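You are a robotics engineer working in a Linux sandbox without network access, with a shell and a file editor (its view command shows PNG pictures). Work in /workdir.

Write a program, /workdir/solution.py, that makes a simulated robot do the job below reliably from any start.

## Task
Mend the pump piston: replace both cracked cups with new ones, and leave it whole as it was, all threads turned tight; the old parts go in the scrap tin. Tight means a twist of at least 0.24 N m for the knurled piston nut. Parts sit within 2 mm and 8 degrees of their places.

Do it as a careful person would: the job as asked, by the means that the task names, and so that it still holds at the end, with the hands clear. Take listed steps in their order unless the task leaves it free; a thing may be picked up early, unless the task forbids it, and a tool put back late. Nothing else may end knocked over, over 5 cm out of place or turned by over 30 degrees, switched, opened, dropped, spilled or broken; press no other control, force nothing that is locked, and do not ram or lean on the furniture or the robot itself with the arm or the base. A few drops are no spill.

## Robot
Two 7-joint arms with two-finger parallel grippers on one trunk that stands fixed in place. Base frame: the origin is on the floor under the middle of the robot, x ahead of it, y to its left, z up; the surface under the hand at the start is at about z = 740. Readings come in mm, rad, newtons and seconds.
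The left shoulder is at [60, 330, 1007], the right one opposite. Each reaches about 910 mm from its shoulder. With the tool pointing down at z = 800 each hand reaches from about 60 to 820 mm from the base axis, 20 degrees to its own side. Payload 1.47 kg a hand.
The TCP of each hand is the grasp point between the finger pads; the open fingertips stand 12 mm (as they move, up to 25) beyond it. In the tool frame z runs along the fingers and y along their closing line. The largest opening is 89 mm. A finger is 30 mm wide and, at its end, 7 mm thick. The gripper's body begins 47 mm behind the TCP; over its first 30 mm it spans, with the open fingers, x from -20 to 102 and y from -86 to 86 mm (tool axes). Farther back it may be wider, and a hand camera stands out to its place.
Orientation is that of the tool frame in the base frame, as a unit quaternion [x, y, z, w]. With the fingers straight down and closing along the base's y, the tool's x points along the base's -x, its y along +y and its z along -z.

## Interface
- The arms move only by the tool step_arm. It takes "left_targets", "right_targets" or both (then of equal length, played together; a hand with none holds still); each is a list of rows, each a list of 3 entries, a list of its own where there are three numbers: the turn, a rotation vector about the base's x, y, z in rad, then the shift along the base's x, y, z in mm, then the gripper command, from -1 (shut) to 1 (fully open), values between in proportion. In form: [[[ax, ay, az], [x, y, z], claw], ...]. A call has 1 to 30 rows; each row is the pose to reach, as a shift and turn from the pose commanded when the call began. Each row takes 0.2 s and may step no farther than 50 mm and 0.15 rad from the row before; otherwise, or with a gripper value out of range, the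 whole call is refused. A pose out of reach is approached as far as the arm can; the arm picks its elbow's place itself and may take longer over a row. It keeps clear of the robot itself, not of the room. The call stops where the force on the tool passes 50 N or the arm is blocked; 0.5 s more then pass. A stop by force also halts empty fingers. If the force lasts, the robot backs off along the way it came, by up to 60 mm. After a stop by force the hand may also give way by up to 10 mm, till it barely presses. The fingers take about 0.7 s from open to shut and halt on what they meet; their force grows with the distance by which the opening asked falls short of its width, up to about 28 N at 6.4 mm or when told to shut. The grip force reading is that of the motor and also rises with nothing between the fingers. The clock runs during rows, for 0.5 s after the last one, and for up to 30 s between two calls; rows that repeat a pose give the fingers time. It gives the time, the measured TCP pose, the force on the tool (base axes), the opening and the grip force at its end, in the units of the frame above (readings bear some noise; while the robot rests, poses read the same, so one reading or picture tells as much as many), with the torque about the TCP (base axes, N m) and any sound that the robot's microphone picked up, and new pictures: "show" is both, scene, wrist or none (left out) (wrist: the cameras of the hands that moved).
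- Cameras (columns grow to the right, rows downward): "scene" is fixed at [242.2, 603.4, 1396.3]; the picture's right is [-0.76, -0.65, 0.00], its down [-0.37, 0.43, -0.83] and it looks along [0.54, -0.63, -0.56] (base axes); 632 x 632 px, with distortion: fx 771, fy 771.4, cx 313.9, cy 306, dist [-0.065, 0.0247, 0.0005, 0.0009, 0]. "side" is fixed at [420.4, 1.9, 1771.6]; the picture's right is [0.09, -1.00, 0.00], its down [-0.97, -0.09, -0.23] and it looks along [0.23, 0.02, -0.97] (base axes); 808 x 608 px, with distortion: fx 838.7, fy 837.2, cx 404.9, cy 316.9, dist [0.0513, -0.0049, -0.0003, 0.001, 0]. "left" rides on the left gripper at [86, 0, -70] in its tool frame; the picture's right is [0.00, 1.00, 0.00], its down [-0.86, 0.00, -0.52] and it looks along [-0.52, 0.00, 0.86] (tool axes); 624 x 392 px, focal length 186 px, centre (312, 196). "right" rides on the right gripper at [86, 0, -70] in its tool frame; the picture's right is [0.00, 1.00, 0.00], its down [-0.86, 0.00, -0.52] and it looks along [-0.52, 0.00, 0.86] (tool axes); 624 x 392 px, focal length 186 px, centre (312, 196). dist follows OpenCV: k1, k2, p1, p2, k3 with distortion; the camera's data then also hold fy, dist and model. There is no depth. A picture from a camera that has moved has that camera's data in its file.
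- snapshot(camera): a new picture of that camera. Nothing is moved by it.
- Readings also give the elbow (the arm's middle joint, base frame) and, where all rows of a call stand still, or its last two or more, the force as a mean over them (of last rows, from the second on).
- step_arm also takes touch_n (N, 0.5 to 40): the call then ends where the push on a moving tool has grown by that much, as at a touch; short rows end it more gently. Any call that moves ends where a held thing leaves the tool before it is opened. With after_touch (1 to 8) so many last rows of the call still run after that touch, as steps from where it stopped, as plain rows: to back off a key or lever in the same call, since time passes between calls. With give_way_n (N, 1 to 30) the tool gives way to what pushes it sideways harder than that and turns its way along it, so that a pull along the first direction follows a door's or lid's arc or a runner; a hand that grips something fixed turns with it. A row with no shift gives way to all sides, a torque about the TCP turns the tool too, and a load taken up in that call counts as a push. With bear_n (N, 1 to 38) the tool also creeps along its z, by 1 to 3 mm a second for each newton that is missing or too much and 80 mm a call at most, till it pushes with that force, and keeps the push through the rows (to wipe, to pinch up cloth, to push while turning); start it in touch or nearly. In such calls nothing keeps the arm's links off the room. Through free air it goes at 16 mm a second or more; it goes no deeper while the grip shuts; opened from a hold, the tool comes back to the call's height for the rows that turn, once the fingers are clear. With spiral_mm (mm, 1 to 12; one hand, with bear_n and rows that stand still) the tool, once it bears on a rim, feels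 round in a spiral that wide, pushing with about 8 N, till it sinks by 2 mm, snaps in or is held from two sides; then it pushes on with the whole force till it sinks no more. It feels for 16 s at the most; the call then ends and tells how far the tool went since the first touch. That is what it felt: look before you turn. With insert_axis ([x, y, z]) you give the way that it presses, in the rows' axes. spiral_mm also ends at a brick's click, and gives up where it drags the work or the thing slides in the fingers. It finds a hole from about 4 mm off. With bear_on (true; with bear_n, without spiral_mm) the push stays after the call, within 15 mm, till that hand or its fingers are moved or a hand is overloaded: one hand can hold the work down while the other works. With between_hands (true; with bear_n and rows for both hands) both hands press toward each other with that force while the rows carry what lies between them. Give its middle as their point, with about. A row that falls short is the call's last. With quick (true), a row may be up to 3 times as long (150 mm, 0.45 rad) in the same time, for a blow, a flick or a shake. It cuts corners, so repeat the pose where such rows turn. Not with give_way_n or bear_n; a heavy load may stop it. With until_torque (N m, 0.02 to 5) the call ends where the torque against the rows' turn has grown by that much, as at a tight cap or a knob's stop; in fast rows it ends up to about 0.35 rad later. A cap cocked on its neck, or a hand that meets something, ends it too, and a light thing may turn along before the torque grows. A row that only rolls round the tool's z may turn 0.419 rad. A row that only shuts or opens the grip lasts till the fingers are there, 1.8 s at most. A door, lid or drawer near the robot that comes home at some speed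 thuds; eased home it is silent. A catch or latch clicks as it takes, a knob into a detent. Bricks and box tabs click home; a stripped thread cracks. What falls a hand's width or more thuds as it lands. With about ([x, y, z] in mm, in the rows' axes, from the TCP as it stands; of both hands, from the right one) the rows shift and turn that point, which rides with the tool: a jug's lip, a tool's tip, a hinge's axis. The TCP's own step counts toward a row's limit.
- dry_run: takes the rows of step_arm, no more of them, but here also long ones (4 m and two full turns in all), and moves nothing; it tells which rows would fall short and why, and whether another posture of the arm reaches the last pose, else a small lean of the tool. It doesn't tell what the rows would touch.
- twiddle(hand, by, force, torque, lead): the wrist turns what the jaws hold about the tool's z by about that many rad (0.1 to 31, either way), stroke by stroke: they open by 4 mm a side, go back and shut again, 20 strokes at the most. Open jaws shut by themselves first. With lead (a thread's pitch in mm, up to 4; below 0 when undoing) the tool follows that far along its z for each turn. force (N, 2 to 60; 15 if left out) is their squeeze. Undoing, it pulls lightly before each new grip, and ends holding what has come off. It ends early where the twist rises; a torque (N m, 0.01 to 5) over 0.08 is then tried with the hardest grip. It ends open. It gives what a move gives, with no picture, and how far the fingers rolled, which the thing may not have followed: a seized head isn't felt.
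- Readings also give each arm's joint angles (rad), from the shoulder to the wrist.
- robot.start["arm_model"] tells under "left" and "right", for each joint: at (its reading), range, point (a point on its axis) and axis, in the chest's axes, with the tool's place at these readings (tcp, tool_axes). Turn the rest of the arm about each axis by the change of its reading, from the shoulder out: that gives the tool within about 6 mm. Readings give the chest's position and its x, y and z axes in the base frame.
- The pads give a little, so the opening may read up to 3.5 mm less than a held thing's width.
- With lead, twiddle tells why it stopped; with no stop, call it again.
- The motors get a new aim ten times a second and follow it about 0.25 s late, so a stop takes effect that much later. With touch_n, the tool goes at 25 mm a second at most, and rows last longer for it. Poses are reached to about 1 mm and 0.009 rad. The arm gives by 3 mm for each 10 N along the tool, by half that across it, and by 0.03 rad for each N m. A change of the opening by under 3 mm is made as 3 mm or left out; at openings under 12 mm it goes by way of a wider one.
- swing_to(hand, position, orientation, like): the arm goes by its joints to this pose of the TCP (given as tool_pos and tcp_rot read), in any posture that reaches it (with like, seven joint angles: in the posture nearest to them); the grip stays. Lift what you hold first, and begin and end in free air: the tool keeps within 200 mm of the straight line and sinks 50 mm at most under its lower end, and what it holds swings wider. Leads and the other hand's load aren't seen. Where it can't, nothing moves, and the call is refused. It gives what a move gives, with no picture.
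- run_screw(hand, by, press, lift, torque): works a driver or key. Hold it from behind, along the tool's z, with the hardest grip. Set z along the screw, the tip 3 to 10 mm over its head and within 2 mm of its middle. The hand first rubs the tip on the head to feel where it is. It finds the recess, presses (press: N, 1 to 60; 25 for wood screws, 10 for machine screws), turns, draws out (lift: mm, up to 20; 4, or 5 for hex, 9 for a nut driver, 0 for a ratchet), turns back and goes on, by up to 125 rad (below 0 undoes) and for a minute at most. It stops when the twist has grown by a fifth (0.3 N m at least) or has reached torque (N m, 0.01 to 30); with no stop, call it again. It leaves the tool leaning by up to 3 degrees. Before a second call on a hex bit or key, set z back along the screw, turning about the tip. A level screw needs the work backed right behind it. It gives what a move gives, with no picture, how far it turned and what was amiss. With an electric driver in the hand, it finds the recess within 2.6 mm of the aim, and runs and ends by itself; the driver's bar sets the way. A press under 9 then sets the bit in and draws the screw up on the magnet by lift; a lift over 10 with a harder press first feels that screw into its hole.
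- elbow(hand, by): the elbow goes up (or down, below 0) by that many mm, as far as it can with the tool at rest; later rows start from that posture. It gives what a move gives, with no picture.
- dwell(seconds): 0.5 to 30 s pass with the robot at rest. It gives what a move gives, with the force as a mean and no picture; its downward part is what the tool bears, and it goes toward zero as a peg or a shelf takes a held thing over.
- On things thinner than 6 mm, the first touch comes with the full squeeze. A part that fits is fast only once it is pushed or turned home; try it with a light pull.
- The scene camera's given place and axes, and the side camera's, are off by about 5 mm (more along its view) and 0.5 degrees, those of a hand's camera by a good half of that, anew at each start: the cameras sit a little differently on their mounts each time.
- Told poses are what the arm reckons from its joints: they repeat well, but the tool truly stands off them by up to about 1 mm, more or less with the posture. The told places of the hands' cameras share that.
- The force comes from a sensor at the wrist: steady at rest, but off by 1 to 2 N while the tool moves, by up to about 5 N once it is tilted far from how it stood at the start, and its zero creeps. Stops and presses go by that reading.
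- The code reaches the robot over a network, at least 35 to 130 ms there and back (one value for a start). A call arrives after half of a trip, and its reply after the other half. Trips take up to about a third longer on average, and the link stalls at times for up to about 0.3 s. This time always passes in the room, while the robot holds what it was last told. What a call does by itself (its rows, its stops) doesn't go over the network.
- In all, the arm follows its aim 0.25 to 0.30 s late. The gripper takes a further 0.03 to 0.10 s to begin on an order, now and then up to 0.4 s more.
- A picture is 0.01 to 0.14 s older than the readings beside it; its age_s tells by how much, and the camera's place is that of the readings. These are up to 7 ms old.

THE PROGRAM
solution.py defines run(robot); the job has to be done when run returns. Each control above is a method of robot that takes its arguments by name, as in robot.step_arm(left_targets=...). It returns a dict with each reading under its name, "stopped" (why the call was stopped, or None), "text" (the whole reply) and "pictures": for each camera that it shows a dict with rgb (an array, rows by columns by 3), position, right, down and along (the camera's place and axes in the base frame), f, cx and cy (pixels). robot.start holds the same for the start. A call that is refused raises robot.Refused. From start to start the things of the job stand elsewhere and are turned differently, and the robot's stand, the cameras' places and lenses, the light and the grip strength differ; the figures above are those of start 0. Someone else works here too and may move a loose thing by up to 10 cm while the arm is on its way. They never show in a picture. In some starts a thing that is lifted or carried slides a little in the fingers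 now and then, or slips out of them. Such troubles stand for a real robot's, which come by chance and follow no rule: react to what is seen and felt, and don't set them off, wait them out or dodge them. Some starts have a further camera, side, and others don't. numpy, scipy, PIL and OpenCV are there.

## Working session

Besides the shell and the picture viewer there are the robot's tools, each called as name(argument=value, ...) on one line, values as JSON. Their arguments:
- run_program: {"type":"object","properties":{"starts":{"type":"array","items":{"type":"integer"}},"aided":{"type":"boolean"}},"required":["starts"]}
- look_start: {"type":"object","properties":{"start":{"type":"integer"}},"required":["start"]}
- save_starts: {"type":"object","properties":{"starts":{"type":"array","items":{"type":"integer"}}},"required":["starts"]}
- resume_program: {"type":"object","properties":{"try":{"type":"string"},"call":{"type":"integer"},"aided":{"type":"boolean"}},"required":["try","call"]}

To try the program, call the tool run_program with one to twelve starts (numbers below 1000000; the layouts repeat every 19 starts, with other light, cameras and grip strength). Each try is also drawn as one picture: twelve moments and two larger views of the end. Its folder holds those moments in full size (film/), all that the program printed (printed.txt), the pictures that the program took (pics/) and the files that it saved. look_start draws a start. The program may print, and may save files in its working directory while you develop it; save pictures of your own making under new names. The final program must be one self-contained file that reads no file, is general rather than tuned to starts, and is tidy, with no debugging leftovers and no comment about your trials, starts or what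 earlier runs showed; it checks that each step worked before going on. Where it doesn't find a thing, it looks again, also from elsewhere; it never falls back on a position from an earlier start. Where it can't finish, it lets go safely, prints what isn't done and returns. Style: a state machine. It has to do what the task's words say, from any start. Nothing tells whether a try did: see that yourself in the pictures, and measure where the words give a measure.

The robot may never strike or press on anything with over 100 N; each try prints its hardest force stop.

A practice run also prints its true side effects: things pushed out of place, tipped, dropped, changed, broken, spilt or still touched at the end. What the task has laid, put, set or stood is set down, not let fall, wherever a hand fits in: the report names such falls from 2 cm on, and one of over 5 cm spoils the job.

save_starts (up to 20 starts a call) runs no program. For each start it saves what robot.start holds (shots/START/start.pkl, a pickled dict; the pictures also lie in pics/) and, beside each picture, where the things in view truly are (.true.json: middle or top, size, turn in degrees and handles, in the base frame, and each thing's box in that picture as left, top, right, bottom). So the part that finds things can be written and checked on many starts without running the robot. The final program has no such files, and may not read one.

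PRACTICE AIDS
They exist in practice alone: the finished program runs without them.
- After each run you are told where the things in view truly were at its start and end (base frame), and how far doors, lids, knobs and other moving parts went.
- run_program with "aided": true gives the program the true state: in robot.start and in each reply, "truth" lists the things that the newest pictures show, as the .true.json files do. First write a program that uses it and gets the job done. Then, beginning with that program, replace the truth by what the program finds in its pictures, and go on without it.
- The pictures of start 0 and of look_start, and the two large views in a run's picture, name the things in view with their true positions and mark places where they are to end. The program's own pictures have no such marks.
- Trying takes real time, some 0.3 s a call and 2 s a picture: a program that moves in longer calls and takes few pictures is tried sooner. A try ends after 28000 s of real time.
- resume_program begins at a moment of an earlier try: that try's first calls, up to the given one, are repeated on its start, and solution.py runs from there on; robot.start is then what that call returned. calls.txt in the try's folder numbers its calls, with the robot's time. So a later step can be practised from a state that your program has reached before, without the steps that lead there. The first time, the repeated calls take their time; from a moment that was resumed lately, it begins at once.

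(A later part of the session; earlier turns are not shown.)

```bash
cd /workdir && sed -n 1,300p src/e_job.py
```

```text
# ---------------------------------------------------------------- the job

class Job:
    """The state machine. Each state is a method that returns the next state, or None at the end."""
    STEPS, SETBACKS = 260, 30

    def __init__(self, robot):
        self.robot = robot
        self.arms = [Arm(robot, "left"), Arm(robot, "right")]
        self.fitter = self.arms[0]      # the arm that works at the piston
        self.active = None              # the one arm that is away from its home pose
        self.bench = Bench()
        self.stack = self.bench.stack
        self.in_doubt = None            # a part that may or may not be on the rod
        self.scrapped = self.steps = self.setbacks = 0
        self.rod_known = self.tight = self.done = False

    def run(self):
        state = self.choose
        while state is not None and self.steps < self.STEPS + 10 and self.setbacks < self.SETBACKS + 4:
            self.steps += 1
            try:
                state = state()
            except (Setback, self.robot.Refused) as trouble:
                print(f"Setback in {state.__name__}: {trouble}")
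                self.setbacks += 1
                state = self.recover
        print("The piston is mended." if self.done else f"Not done: {self.what_is_left()}.")

    @property
    def owed(self):
        """The number of cracked cups that are off the rod but not yet in the tin."""
        return OLD_STACK.count("cracked cup") - self.stack.count("cracked cup") - self.scrapped

    def what_is_left(self):
        left = [f"the rod carries {', '.join(self.stack) or 'nothing'}"] * (self.stack != NEW_STACK)
        left += ["the nut is not tightened"] * (not self.tight)
        left += [f"{self.owed} cracked cup(s) off the rod but not in the tin"] * (self.owed > 0)
        return "; ".join(left) or "the last check was not passed"

    # ---- states

    def choose(self):
        if self.done or self.steps > self.STEPS or self.setbacks > self.SETBACKS:
            return self.withdraw
        if not self.rod_known:
            return self.survey
        if self.owed:
            return self.scrap
        if "cracked cup" in self.stack:
            return self.unscrew if self.stack[-1] == "nut" else self.strip
        if self.stack != NEW_STACK:
            return self.fetch
        return self.inspect if self.tight else self.screw_on

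    def survey(self):
        """Calibrate both hand cameras, and map the table."""
        bench, views = self.bench, []
        for arm in self.arms:
            arm.set_opening(FULL_GAP)
            arm.go_home()
        for arm in self.arms:
            for pose in self.lookouts(arm)[:2]:
                self.use(arm).travel(pose, rest=1)
                if not arm.correction.any():
                    correction, contrast = camera_correction(arm.look())
                    if contrast < 10:
                        raise Setback(f"the {arm.name} camera does not show its fingers")
                    arm.correction = correction
                views.append(arm.look())
        plate = find_box(views, BLUE, PLATE_HALF, PLATE_HEIGHT)
        for arm, pose in itertools.takewhile(lambda _: plate is None, self.tour(skip=2)):
            self.use(arm).travel(pose, rest=1)
            views.append(arm.look())
            plate = find_box(views, BLUE, PLATE_HALF, PLATE_HEIGHT)
        if plate is None:
            raise Setback("the piston is not to be seen")
        bench.plate, bench.rod = plate, at(plate.centre, 0)
        for view in views:
            bench.update(view, within=500)
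        bench.tin = find_box(views, RED, TIN_HALF, TIN_HEIGHT) or bench.tin
        bench.map_clutter(views)
        self.fitter = self.nearest_arm(plate.centre)
        return self.find_rod

    def find_rod(self):
        """Look at the rod's end from four sides: the mean is its axis, the spread the camera's error."""
        arm, bench = self.use(self.fitter), self.bench
        arm.travel(self.at_rod(SAFE_Z), rest=1)
        overview = arm.look()
        guess, places, views = bench.rod, [], []
        for roll in ROLL[0] + 10 * (self.setbacks % 4) + 90 * np.arange(4):
            arm.move(arm.over(guess, TABLE_Z + ROD_TOP + 22, roll), rest=2)
            views.append(arm.look())
            place, contrast = find_rod_end(views[-1], guess, 5 if places else 10)
            if contrast < .1:
                raise Setback("the rod's end is not to be seen")
            places.append(place)
            guess = places[0]
        bench.rod = np.mean(places, 0)
        errors = np.array([(place - bench.rod) @ view.tool_axes for place, view in zip(places, views)])
        if np.abs(errors - errors.mean(0)).max() > 1.2:
            raise Setback("the views of the rod disagree")
        arm.correction = arm.correction - errors.mean(0)
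        bench.plate = replace(bench.plate, centre=bench.rod[:2])
        for view in [overview] + views:
            bench.update(view)
        bench.map_clutter([overview] + views)
        self.rod_known = True
        return self.choose

    def unscrew(self):
        """Undo the nut stroke by stroke until a light pull lifts it."""
        arm, stroke = self.use(self.fitter), ROLL[1] - ROLL[0]
        height = self.nut_height()
        self.tight = False
        for _ in range(14):
            self.take_nut(height, undo=True)
            if arm.roll(stroke, PITCH * stroke / 360):
                raise Setback("the nut does not turn")
            height = min(height + PITCH * stroke / 360, THREAD_START)
            pose, before = arm.pose, arm.read("tool_pos")[2]
            arm.slide(pose.raised(3), step=1.5, rest=2)
            if arm.read("tool_pos")[2] > before + 1.2:
                return self.lift_off
            arm.slide(pose, step=3, rest=0)
            self.leave_on_rod()
        raise Setback("the nut does not come off")

    def strip(self):
        """Grip the rod's topmost part."""
        arm, kind = self.use(self.fitter), self.stack[-1]
        part = self.on_rod(kind, self.look_at_rod() or SEATS[len(self.stack) - 1])
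        grip = level_grip(part)
        arm.set_opening(grip.width + 16)
        pose = self.at_rod(0).bringing(grip.local, part.centre)
        arm.move(pose.raised(12))
        if arm.slide(pose, step=4, touch_n=8):
            raise Setback(f"the fingers met something beside the {kind}")
        self.in_doubt = self.stack.pop()
        arm.shut_on(part, grip)
        return self.lift_off

    def lift_off(self):
        """Draw the held part off the rod."""
        arm, start = self.fitter, self.fitter.pose
        rise = TABLE_Z + ROD_TOP + 6 - arm.lowest(start)
        if rise > 0 and arm.slide(start.raised(rise), step=5, rest=0, touch_n=14):
            self.leave_on_rod()
            raise Setback(f"the {self.stack[-1]} sticks on the rod")
        arm.move(arm.pose.level(SAFE_Z), rest=1)
        self.observe(arm)
        return self.put_in_tin if arm.held.kind == "cracked cup" else self.park

    def park(self):
        """Set the held part down on a free spot that the arm which needs it next can reach."""
        arm, taker = self.active, self.fitter
        if arm.held.kind == "cracked cup" and self.bench.tin is not None:
            taker = self.nearest_arm(self.bench.tin.centre)
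        for _ in range(4):
            pose = self.plan_parking(arm, taker)
            arm.travel(pose.level(SAFE_Z), rest=1)
            self.observe(arm)
            hand = pose.points(hand_points(arm.grip.width + 14))
            if self.bench.clearance(np.vstack([hand, arm.load(pose).points()])) > 4:
                self.set_down(arm, pose, room=14)
                return self.choose
        raise Setback("there is no free spot on the table")

    def scrap(self):
        """Pick a cracked cup off the table, if possible with a grip that also serves at the tin."""
        def stray_or_uncounted():
            inside, outside = self.cracked_cups()
            return inside[0] if len(inside) > self.scrapped else self.likeliest(outside, "cracked cup")

        self.find_tin()
        part = self.look_round(stray_or_uncounted, "cracked cup")
        if self.bench.in_tin(part.centre):
            self.scrapped += 1
            return self.choose
        if self.bench.tin is not None and not part.on_its_side:
            for grip, arm in itertools.product(carrying_grips(part), self.arms):
                plan = self.plan_pick(part, [grip], [arm])
                if plan and self.plan_tin(arm, grip):
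                    return self.put_in_tin if self.pick(part, *plan) else self.choose
        return self.park if self.pick_anyhow(part) else self.choose

    def put_in_tin(self):
        """Set the held cracked cup down in the tin, or on the table if this grip does not reach it."""
        arm, bench = self.active, self.bench
        for _ in range(4):
            tin = self.find_tin(arm)
            pose = self.plan_tin(arm, arm.grip)
            if pose is None:
                break
            arm.travel(pose.level(SAFE_Z), rest=1)
            self.observe(arm)
            if bench.tin not in (None, tin) and apart(tin.centre, bench.tin.centre) < 12:
                closer = self.plan_tin(arm, arm.grip, near=pose)
                if closer is not None:
                    arm.travel(closer.level(SAFE_Z))
                    seen = self.set_down(arm, closer, room=8)
                    if seen is not None and bench.in_tin(seen.centre):
                        self.scrapped += 1
                    return self.choose
        return self.park

    def fetch(self):
        """Get the next part into the fitter's upright hand; if far off or fallen, by way of the table."""
        kind = NEW_STACK[len(self.stack)]
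        part = self.look_round(lambda: self.likeliest(self.bench.parts, kind), kind)
        plan = part.upright and self.plan_pick(part, [level_grip(part)], [self.fitter])
        if plan:
            return self.fit if self.pick(part, *plan) else self.choose
        return self.park if self.pick_anyhow(part) else self.choose

    def fit(self):
        """Lower the held part over the rod, down to its seat; the nut, down to the start of its thread."""
        arm, kind = self.fitter, self.fitter.held.kind
        seat = SEATS[len(self.stack)]
        goal = THREAD_START if kind == "nut" else seat

        def with_underside_at(height):
            return self.at_rod(0).bringing(arm.held.centre, self.on_rod(kind, height).centre)

        def above_goal():
            return arm.lowest(arm.pose) - TABLE_Z - goal

        self.in_doubt = kind
        arm.travel(self.at_rod(SAFE_Z))
        arm.move(with_underside_at(ROD_TOP + SLIDE + 2), rest=1)
        for force in (4, 7, 10):
            arm.slide(with_underside_at(seat - 6), step=1.5 if kind == "nut" else 3, rest=0, touch_n=force)
            if above_goal() < 2.5:
                break
            if above_goal() > SLIDE or force == 4 and kind == "nut":
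                arm.play([(0 * Z, 0 * Z)] * 3, arm.pose, bear_n=force + 2, spiral_mm=3)
        if above_goal() > SLIDE:
            raise Setback(f"the {kind} does not go down on the rod")
        if kind == "nut" and above_goal() < -5.5:
            arm.held.axis = -arm.held.axis
            raise Setback("the nut passes over the thread, so it is upside down")
        self.leave_on_rod()
        if kind != "nut" and self.look_at_rod() != seat:
            self.in_doubt = self.stack.pop()
            raise Setback(f"the {kind} is not on its seat")
        return self.choose

    def screw_on(self):
        """Run the nut down its thread stroke by stroke, to just short of its seat."""
        arm = self.use(self.fitter)
        height = min(self.nut_height(), THREAD_START)
        while height > NUT_SEAT + 1.25:
            stroke = min(ROLL[1] - ROLL[0], (height - NUT_SEAT - 1) / PITCH * 360)
            self.take_nut(height, undo=False)
            stopped = arm.roll(-stroke, -PITCH * stroke / 360, until_torque=.25)
            self.leave_on_rod()
            if stopped:
                break
            height -= PITCH * stroke / 360
        return self.tighten

    def tighten(self):
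        """Turn the nut until the twist has risen to TIGHT, and see that it is then on its seat."""
        arm, nut = self.fitter, self.on_rod("nut", NUT_SEAT)
        for _ in range(3):
            arm.move(self.at_rod(0, 180).bringing(level_grip(nut).local, nut.centre), rest=1)
            arm.reading = self.robot.twiddle(hand=arm.name, by=3 * np.pi, force=14, torque=TIGHT, lead=PITCH)
            arm.adopt_measured()
            arm.opening = arm.gap
            if "torque" in (arm.reading["stopped"] or ""):
                self.tight = self.nut_height() == NUT_SEAT
                break
        if not self.tight:
            print("The nut has not come tight on its seat; it is taken off and started anew.")
            self.setbacks += 1
        return self.choose if self.tight or self.setbacks > self.SETBACKS else self.unscrew

    def inspect(self):
        """Take a last look into the tin and round it."""
        tin = self.find_tin()
        arm = self.use(self.nearest_arm(tin.centre))
        reach = min(apart(tin.centre, arm.shoulder) + 30, 660)
        arm.travel(arm.over(arm.shoulder + reach * heading(arm.bearing(tin.centre)), SAFE_Z, ROLL[0]), rest=1)
        self.observe(arm)
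        inside, outside = self.cracked_cups()
        if len(inside) < self.scrapped and any(p.kind == "cracked cup" and p.score > SURE for p in outside):
            self.scrapped -= 1
        self.done = not self.owed
        return self.choose

    def recover(self):
        """Put away what is still held; else back off, and find out whether a lost part is on the rod."""
        arm = self.active
        if arm is not None:
            arm.adopt_measured()
            if arm.still_holds():
                at_rod = self.in_doubt and apart(arm.pose.tcp, self.bench.rod) < 15
```

```bash
cd /workdir && sed -n 300,560p src/e_job.py; cat ft.py an.py ds.py x_flip.py
```

```text
                at_rod = self.in_doubt and apart(arm.pose.tcp, self.bench.rod) < 15
                return self.lift_off if at_rod else self.park
            if arm.grip is not None and arm.opening < arm.grip.width:
                arm.release()
            arm.move(arm.pose.level(max(SAFE_Z, arm.pose.tcp[2])), step=20, rest=1)
            if self.rod_known:
                self.observe(arm)
        if self.in_doubt:
            self.stack.append(self.in_doubt)
            self.in_doubt = None
            height = self.look_at_rod()
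            if height is None:
                self.stack.pop()
            elif height != SEATS[len(self.stack) - 1] and self.stack[-1] != "nut" and self.setbacks <= self.SETBACKS:
                return self.strip
        return self.choose

    def withdraw(self):
        self.use(None)

    # ---- at the piston

    def at_rod(self, z, roll=ROLL[0] + 10):
        return self.fitter.over(self.bench.rod, z, roll)

    def on_rod(self, kind, height):
        return Part(kind, at(self.bench.rod, TABLE_Z + height + SHAPES[kind].height / 2), Z)

    def look_at_rod(self):
        """The height of the part that should be topmost on the rod: its seat, higher up, or None."""
        arm, seat = self.use(self.fitter), SEATS[len(self.stack) - 1]
        for roll in ROLL[0] + np.array([10, 100, 190]):
            pose = self.at_rod(TABLE_Z + ROD_TOP + 36, roll)
            if apart(arm.pose.tcp, pose.tcp) < 10:
                if arm.pose.tcp[2] < pose.tcp[2] - 5:
                    arm.move(arm.pose.level(pose.tcp[2]))
                arm.move(pose, rest=1)
            else:
                arm.travel(pose, rest=1)
            if arm.gap < 60:
                arm.set_opening(66)
            height, merit = height_on_rod(self.observe(arm), self.bench.rod, self.stack[-1], seat)
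            if merit > .55:
                return seat if height < seat + 3.5 else height
        return None

    def nut_height(self):
        height = self.look_at_rod()
        if height is None:
            self.in_doubt = self.stack.pop()
            raise Setback("the nut is not to be seen on the rod")
        return height

    def take_nut(self, height, undo):
        """Wind the open hand back to the start of a stroke, and grip the nut."""
        arm, nut = self.fitter, self.on_rod("nut", height)
        grip = level_grip(nut)
        pose = self.at_rod(0, ROLL[0] if undo == (arm.side > 0) else ROLL[1]).bringing(grip.local, nut.centre)
        if abs(pose.yaw - arm.pose.yaw) > 20:
            arm.roll(pose.yaw - arm.pose.yaw)
        arm.move(pose, step=15, rest=1)
        self.in_doubt = self.stack.pop()
        arm.shut_on(nut, grip)

    def leave_on_rod(self):
        self.fitter.release()
        self.stack.append(self.in_doubt)
        self.in_doubt = None

    # ---- looking round

    def use(self, arm):
        """Make this the working arm, after sending the other one home."""
        if self.active is not None and self.active is not arm:
            self.active.go_home()
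        self.active = arm
        return arm

    def nearest_arm(self, place):
        return min(self.arms, key=lambda arm: apart(arm.shoulder, place))

    def observe(self, arm, within=300.0):
        """Take a picture and note what it shows; the picture is returned with the piston unmasked."""
        view = arm.look()
        labels = view.labels.copy()
        if arm.held is not None:
            view.hide(view.from_tool(arm.held.points()))
        self.bench.update(view, within)
        view.labels = labels
        return view

    def examine(self, arm, place):
        """What a look from close by shows at this place; what was noted there before no longer counts."""
        noted = self.bench.part_at(place)
        if noted is not None:
            noted.trust = 0.0
        self.observe(arm)
        self.bench.forget(noted)
        seen = self.bench.part_at(place)
        if seen is not None:
            seen.trust = 1.0
        return seen

    @staticmethod
    def lookouts(arm):
        """Poses that show this arm's side of the table: near, far, and from further viewpoints."""
        spots = [(330, 200, 190, 30, 0), (540, 150, 280, 30, 25), (560, 330, 240, 30, 10), (640, 170, 220, 180, 0),
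                 (480, -40, 240, 30, 10), (420, 330, 240, 110, 0), (420, 100, 240, 180, 0), (600, 60, 220, 100, 0)]
        return [arm.over((x, arm.side * y), TABLE_Z + z, roll, tilt) for x, y, z, roll, tilt in spots]

    def tour(self, skip=0, only=None):
        arms = [only] if only else sorted(self.arms, key=lambda arm: arm is not self.active)
        return [(arm, pose) for arm in arms for pose in self.lookouts(arm)[skip:]]

    def look_round(self, wanted, what, only=None):
        """Go from lookout to lookout until wanted() gives something."""
        for arm, pose in self.tour(only=only):
            if wanted() is not None:
                break
            self.use(arm).travel(pose, rest=1)
            self.observe(arm, within=450)
        if wanted() is None:
            raise Setback(f"the {what} is not to be seen")
        return wanted()

    def find_tin(self, only=None):
        return self.look_round(lambda: self.bench.tin, "scrap tin", only)

    def cracked_cups(self):
        """The cracked cups that are seen in the tin, and all parts outside it."""
        inside = [p for p in self.bench.parts if self.bench.in_tin(p.centre)]
        return ([p for p in inside if p.kind == "cracked cup" and p.score > SURE],
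                [p for p in self.bench.parts if p not in inside])

    def likeliest(self, parts, kind):
        """A part of this kind; failing that, one of its colour that has not been seen from close by."""
        def rank(part):
            return part.kind != kind, part.score < SURE, apart(part.centre, self.fitter.shoulder)

        plain = SHAPES[kind].colour == PLAIN
        part = min((p for p in parts if p.kind == kind or p.trust <= TRUSTED and (p.shape.colour == PLAIN) == plain),
                   key=rank, default=None)
        if part is None or part.kind == kind:
            return part
        return resting(kind, part.centre, Z, self.bench.floor_at(part.centre))

    # ---- picking up and setting down

    def plan_pick(self, part, grips, arms):
        """The best of these grips and arms for taking a part, as (arm, grip, pose), or None."""
        options = [(plan_hand(arm, self.bench, part.centre, grip, but=self.bench.part_at(part.centre)), arm, grip)
                   for arm in arms for grip in grips]
        best = min((option for option in options if option[0]), key=lambda option: option[0][0], default=None)
        return best and (best[1], best[2], best[0][1])

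    def pick(self, part, arm, grip, pose):
        """Take a part off the table and lift it. False if a closer look calls for another plan."""
        bench = self.bench
        self.use(arm).travel(pose.level(SAFE_Z), rest=1)
        arm.set_opening(grip.width + 16)
        self.observe(arm)
        seen = bench.part_at(part.centre, within=12)
        if seen is None or bench.clearance(pose.points(hand_points(arm.opening)), seen) < 2:
            return False
        arm.move(pose.raised(36), rest=2)
        seen = self.examine(arm, part.centre)
        if seen is None or seen.kind != part.kind or seen.axis @ part.axis < .95:
            return False
        turn = np.degrees(np.arcsin(np.cross(part.axis, seen.axis)[2]))
        pose = replace(pose, yaw=pose.yaw + turn).bringing(grip.local, seen.centre)
        if apart(seen.centre, part.centre) > 6 or bench.clearance(pose.points(hand_points(arm.opening)), seen) < 2:
            return False
        TRACE("pick", arm, seen)
        bench.misses.append(pose)
        if turn or apart(seen.centre, part.centre) > 2:
            arm.move(pose.raised(30))
        if arm.slide(pose, step=5, touch_n=6):
            raise Setback(f"the fingers met something beside the {part.kind}")
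        arm.shut_on(seen, grip)
        bench.misses.pop()
        bench.forget(seen)
        arm.move(pose.raised(30), step=15)
        return True

    def pick_anyhow(self, part):
        """Take a part with whichever arm suits its place best: to stand it up, or else just to move it."""
        plan = self.plan_pick(part, righting_grips(part), self.arms) \
            or self.plan_pick(part, carrying_grips(part), self.arms)
        if plan is None:
            self.bench.forget(self.bench.part_at(part.centre))
            raise Setback(f"no hand gets at the {part.kind}")
        return self.pick(part, *plan)

    def plan_parking(self, arm, taker):
        """The best pose for setting the held part down on the table, near the piston and the taker."""
        bench = self.bench
        grip = replace(arm.grip, tilt=arm.grip.tilt + arm.grip.tip, yaws=())
        turned = Pose(0 * Z, 0, grip.tilt).bringing(grip.local, 0 * Z)
        spots = lattice(np.arange(340, 600, 20), np.arange(-320, 321, 20), [TABLE_Z - arm.lowest(turned)])
        room = [bench.plate.distance(spots) - 10, bench.room_at(spots) - 40, apart(spots, bench.rod) - 70]
        room += [apart(spots, p.centre) - p.shape.radius for p in bench.parts]
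        room += [bench.tin.distance(spots)] if bench.tin is not None else []
        crowded = np.maximum((100 if grip.tip else 75) - np.min(room, 0), 0)
        cost = apart(spots, bench.rod) + apart(spots, taker.shoulder) / 4 + 8 * crowded
        for spot in spots[np.argsort(cost)[:60]]:
            part = resting(arm.held.kind, spot, Z, TABLE_Z)
            plan = plan_hand(arm, bench, spot, grip, room=14)
            if plan and plan_hand(taker, bench, part.centre, level_grip(part)):
                return plan[1]
        raise Setback("there is no free spot on the table")

    def plan_tin(self, arm, grip, near=None):
        """The best pose for setting a cracked cup down in the tin: at one end, at worst on the other cup."""
        bench, options = self.bench, []
        for u, v, above in lattice((-40, 40, -30, 30), (0, -12, 12), (0, 20)):
            cup = resting("cracked cup", bench.tin.point(u, v, 0), Z, TABLE_Z + TIN_FLOOR + above)
            if near is not None and apart(cup.centre, near.points(grip.local)) > 30:
                continue
            if bench.clearance(cup.points()) > 4 and not (above and self.has_room(cup.shape)):
                plan = plan_hand(arm, bench, cup.centre, replace(grip, yaws=()), room=8)
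                if plan:
                    options.append((plan[0] - abs(u) / 8, plan[1]))
        return min(options, key=lambda option: option[0], default=(0, None))[1]

    def has_room(self, shape):
        """Whether one end of the tin is still free for a part of this shape."""
        ends = self.bench.tin.point(np.array([-40, 40]), np.zeros(2), 0)
        return any(self.bench.part_at(end, within=shape.radius + 38) is None for end in ends)

    def set_down(self, arm, pose, room):
        """Lower the held part until it touches, let go, and tell what is then seen there."""
        arm.move(pose.raised(38))
        for force in (3, 5):
            arm.slide(pose.raised(-6), step=3, rest=0, touch_n=force)
            if arm.pose.tcp[2] < pose.tcp[2] + 3:
                break
        if arm.pose.tcp[2] > pose.tcp[2] + SLIDE + 2:
            arm.move(pose.raised(40))
            self.bench.misses.append(pose)
            raise Setback(f"something lies under the {arm.held.kind}")
        load = arm.load(arm.pose)
        arm.release(room)
        self.in_doubt = None
        arm.move(arm.pose.raised(40), step=15, rest=1)
        axis = unit(at(load.axis, 0)) if load.on_its_side else np.sign(load.axis[2]) * Z
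        self.bench.parts.append(resting(load.kind, load.centre, axis, self.bench.floor_at(load.centre)))
        return self.examine(arm, load.centre)


def run(robot):
    Job(robot).run()
from ds import *
import random
from scipy.spatial import cKDTree
LEAN={'follower':(0,-18),'cup':(13,),'cracked cup':(13,)}
def axis_of(az,el): return heading(az)*np.cos(np.radians(el))+Z*np.sin(np.radians(el))
def feats(v,p,pixels,border):
    pts,tan=p.shape.outline(p.centre,p.axis,v.eye); seen=v.labels_at(pts)!=HIDDEN
    if seen.mean()<.3: return None
    pts,n=pts[seen],v.normals(pts[seen],tan[seen]); px=v.project(pts)
    offs=np.array([0,-2.5,-1.7,1.7,2.5])[:,None,None]
    xx,xy,yy=np.moveaxis(v.sample(v.structure,px+offs*n),-1,0)
    ac=xx*n[:,0]**2+2*xy*n[:,0]*n[:,1]+yy*n[:,1]**2; al=np.sqrt(np.maximum(xx+yy-ac,0)); ac=np.sqrt(np.maximum(ac,0))
    lax=(ac[0]>.02)&(ac[0]>2.5*al[0]); ridge=np.minimum(ac[0]/(ac[1:].max(0)+1e-6),1)
    soft=np.clip(np.tanh((ac[0]-1.5*al[0])/.02),0,1)
    H=v.covered(p.points()); H1=v.covered(p.points(),margin=1); L=v.labels[H]; L=L[L!=HIDDEN]
    own=(PLAIN,) if p.shape.colour==PLAIN else (ORANGE,BRASS)
    d,i=cKDTree(px).query(border); dn=np.abs(((border-px[i])*n[i]).sum(1)); scale=186/np.linalg.norm(p.centre-v.eye)
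    rec=np.mean(np.exp(-(dn/1.8)**2)*(d<3*scale+2.5)) if len(border) else 0
    return dict(lax=lax.mean(),ridge=(lax*ridge**2).mean(),soft=soft.mean(),softr=(soft*ridge**2).mean(),inside=H1[pixels[:,1],pixels[:,0]].mean(),fill=np.isin(L,own).mean() if len(L) else 0,rec=rec,seen=seen.mean(),
        merit=(np.log1p(ac[0]/.05)-np.log1p(al[0]/.05)).mean(),brass=np.mean(v.labels[pixels[:,1],pixels[:,0]]==BRASS))
RS={}
def load(o):
    if o['d'] not in RS: RS[o['d']]=Run(o['d'])
    R=RS[o['d']]; return prep(R,o['k'],bench_of(R))
def one(o):
    v=load(o); pixels=o['pixels']; m=np.zeros(v.labels.shape,np.uint8); m[pixels[:,1],pixels[:,0]]=1
    b=(m>cv2.erode(m,cv2.getStructuringElement(cv2.MORPH_CROSS,(3,3))))&(cv2.dilate((v.labels==HIDDEN).astype(np.uint8),np.ones((5,5),np.uint8))==0)
    border=np.argwhere(b)[:,::-1].astype(float); out=[]
    def tryit(kind,ori_,axis,az=0,el=0):
        part=resting(kind,(0,0),axis,o['floor']); part.centre=v.ground(pixels.mean(0),part.centre[2]); e=v.covered(part.points()).sum()
        if not .2*e<len(pixels)<1.5*e: return
        f=refine(v,part,7 if len(pixels)>.7*e else 14); F=feats(v,f,pixels,border)
        if F: out.append(dict(F,kind=kind,ori=ori_,centre=f.centre,axis=axis,az=az,el=el))
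    for kind in o['kinds']:
        sym=SHAPES[kind].symmetric
        tryit(kind,'up',Z)
        if not sym: tryit(kind,'down',-Z)
        for el in LEAN.get(kind,(0,)):
            for az in range(0,180 if sym else 360,15): tryit(kind,'side',axis_of(az,el),az,el)
        S=[h for h in out if h['kind']==kind and h['ori']=='side']
        if S:
            h=max(S,key=lambda h:h['softr']*h['inside']**2)
            for da in (-5,5): tryit(kind,'side',axis_of(h['az']+da,h['el']),h['az']+da,h['el'])
    return dict(o,hyp=out)
if __name__=='__main__':
    O=pickle.load(open('ds.pkl','rb')); random.seed(0); random.shuffle(O)
    from collections import Counter
    C=Counter(); S=[]
    for o in O:
        key=(o['truth'][:2] if o['truth'] else None,o['dist']<200)
        if o['truth'] is None and (o['room']<20 or len(o['pixels'])*(o['dist']/186)**2<250): continue
        C[key]+=1
        if C[key]<=(45 if o['truth'] and key[1] else 70 if o['truth'] else 150): S.append(o)
    S.sort(key=lambda o:o['d']); print(len(S))
    pickle.dump(Pool(2).map(one,S,chunksize=8),open('ft.pkl','wb'))
import pickle,numpy as np,sys
from collections import Counter,defaultdict
O=pickle.load(open('ft.pkl','rb'))
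def right(o,h): t=o['truth']; return h['kind']==t[0] and h['ori']==t[1] and np.linalg.norm(h['centre'][:2]-t[2][:2])<9
def report(name,f,pen=dict(up=0,down=.0,side=.0),verbose=False):
    R=defaultdict(lambda:[0,0,0]); gs=[]; ts=defaultdict(list); W=Counter()
    for o in O:
        H=o['hyp']
        if not H: continue
        sc=[f(h)-pen[h['ori']] for h in H]; b=H[int(np.argmax(sc))]
        if o['truth'] is None: gs.append(max(sc)); continue
        T=[h for h in H if right(o,h)]
        if not T or max(h['seen'] for h in T)<.85: continue
        key=('near' if o['dist']<200 else 'far',o['truth'][1]); R[key][0]+=1; R[key][1]+=not right(o,b)
        K=[(s,i) for i,(s,h) in enumerate(zip(sc,H)) if h['kind']==o['truth'][0]]; R[key][2]+=not right(o,H[max(K)[1]])
        ts[o['truth'][1]].append(max(f(h) for h in T))
        if not right(o,b): W[(key[0],o['truth'][:2],b['kind'],b['ori'])]+=1
    print(f'{name:28s}',' '.join(f'{k[0]}-{k[1]}:{v[1]}/{v[2]}/{v[0]}' for k,v in sorted(R.items())),'| ghost',np.percentile(gs,(75,90,97)).round(2),'| true',{k:np.percentile(v,(2,15,50)).round(2).tolist() for k,v in ts.items() if k!='down'})
    if verbose: print(W.most_common())
if __name__=='__main__':
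    report('lax*in2',lambda h:h['lax']*h['inside']**2)
    report('ridge*in2',lambda h:h['ridge']*h['inside']**2)
    report('softr*in2',lambda h:h['softr']*h['inside']**2)
    report('rec',lambda h:h['rec']*h['inside']**2)
    report('softr+rec',lambda h:(h['softr']+h['rec'])/2*h['inside']**2)
    report('softr+rec+fill',lambda h:(h['softr']+h['rec']+h['fill'])/3*h['inside']**2)
    report('(softr+fill)',lambda h:(h['softr']+h['fill'])/2*h['inside']**2)
    report('softr*rec*fill',lambda h:(h['softr']*h['rec'])**.5*h['fill']**.3*h['inside']**2,verbose=True)
    report('lax*rec*fill',lambda h:(h['lax']*h['rec'])**.5*h['fill']**.3*h['inside']**2)
"""labelled blobs -> ds.pkl"""
from tl import *
from multiprocessing import Pool
cv2.setNumThreads(1)
KIND={'new cup':'cup','cracked cup':'cracked cup','piston spacer':'spacer','piston follower':'follower','knurled piston nut':'nut'}
def ori(kind,tilt):
    o='up' if tilt<40 else 'down' if tilt>140 else 'side'
    return 'up' if o=='down' and kind in('nut','spacer') else o
def prep(R,k,b):
    m=R.V[k]; v=R.view(k); v.hide(*b.piston_bodies())
    if m['held'] is not None: v.hide(v.from_tool(Part(*m['held']).points()))
    return v
def bench_of(R):
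    b=Bench(); b.rod=R.meta['rod']; b.plate=Rectangle(b.rod[:2],R.meta['fixture'][1],PLATE_HALF); b.room=R.meta['room']; b.stack=[]; return b
def one(d):
    R=Run(d); out=[]; b=bench_of(R); got=[]
    import builtins
    def ident(view,pixels,kinds,floor,*a): got.append((pixels,kinds,floor))
    find_parts.__globals__['identify']=ident
    for k,m in enumerate(R.V):
        if not m['corr'].any() or ('012' in d and m['n']>640): continue
        v=prep(R,k,b); b.tin=find_box([v],RED,TIN_HALF,TIN_HEIGHT) or b.tin
        got.clear(); find_parts(v,b,450)
        T=[t for mm in R.V[k:k+1] for t in mm['truth'] if t['name'] in KIND and t['centre'][2]<775]
        for pixels,kinds,floor in got:
            c=pixels.mean(0); t=min(T,key=lambda t:np.linalg.norm(v.project(np.array(t['centre'],float))-c),default=None)
            if t is not None and apart(v.ground(c,t['centre'][2]),t['centre'])>26: t=None
            if t is not None and KIND[t['name']] not in kinds: t=None
            out.append(dict(d=d,k=k,n=m['n'],pixels=pixels,kinds=kinds,floor=floor,tin=b.tin and (b.tin.centre,b.tin.yaw),truth=t and (KIND[t['name']],ori(KIND[t['name']],t['tilt']),np.array(t['centre'],float),t['tilt']),
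                 dist=np.linalg.norm(v.ground(c,750)-v.eye),place=v.ground(c,750),room=float(b.room_at(v.ground(c,750)))))
    return out
if __name__=='__main__':
    D=sorted(sum([glob.glob(f'runs/{a}*') for a in sys.argv[1:]],[]))
    O=sum(Pool(2).map(one,D),[]); pickle.dump(O,open('ds.pkl','wb'))
    from collections import Counter
    print(sorted(Counter((o['truth'][:2] if o['truth'] else ('ghost','clutter' if o['room']<20 else ''),'near' if o['dist']<200 else 'far') for o in O).items()))

def until(job,cond):
    state=job.choose
    while not (state==job.choose and cond()):
        try: state=state()
        except Setback as e:
            print('setback',e); job.setbacks+=1; state=job.recover
            if job.setbacks>10 or state is None: raise
def flip_step(job,kind,place=None):
    for _ in range(4):
        try:
            p=job.look_round(lambda: job.likeliest(job.bench.parts,kind),kind)
            if p.axis[2]<-.6: return
            plan=job.plan_pick(p,righting_grips(replace(p,axis=-p.axis)),job.arms)
            log('== FLIP',kind,rr(p.centre),rr(p.axis,2),plan and (plan[0].name,plan[1].tilt,plan[1].tip,plan[2].yaw))
            if plan is None: print('no flip plan',kind); return
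            if job.pick(p,*plan): job.park(); return
        except Setback as e:
            print('flip setback',kind,e); log('!! SETBACK',e); s=job.recover()
            if s==job.park: s()
def views(job):
    a=job.use(job.fitter)
    for pose in [job.lookouts(a)[k] for k in (1,4,6,7)]+[job.at_rod(SAFE_Z)]: a.travel(pose,rest=1); job.observe(a,450)
def MAIN(job):
    until(job,lambda: not job.stack and not job.owed)
    for step in range(2):
        for kind in ('nut','follower','spacer','cup'): flip_step(job,kind)
        views(job)
        print('after step',step,[(p.kind,rr(p.axis,1)) for p in job.bench.parts if not job.bench.in_tin(p.centre)])
        print('   truth',[(t['name'][-6:],t['tilt']) for t in STATE['truth'] if 'centre' in t and t['centre'][2]<775 and 'tin' not in t['name']])
    job.bench.parts=[p for p in job.bench.parts if job.bench.in_tin(p.centre)]; job.setbacks=0
    job.run()
```

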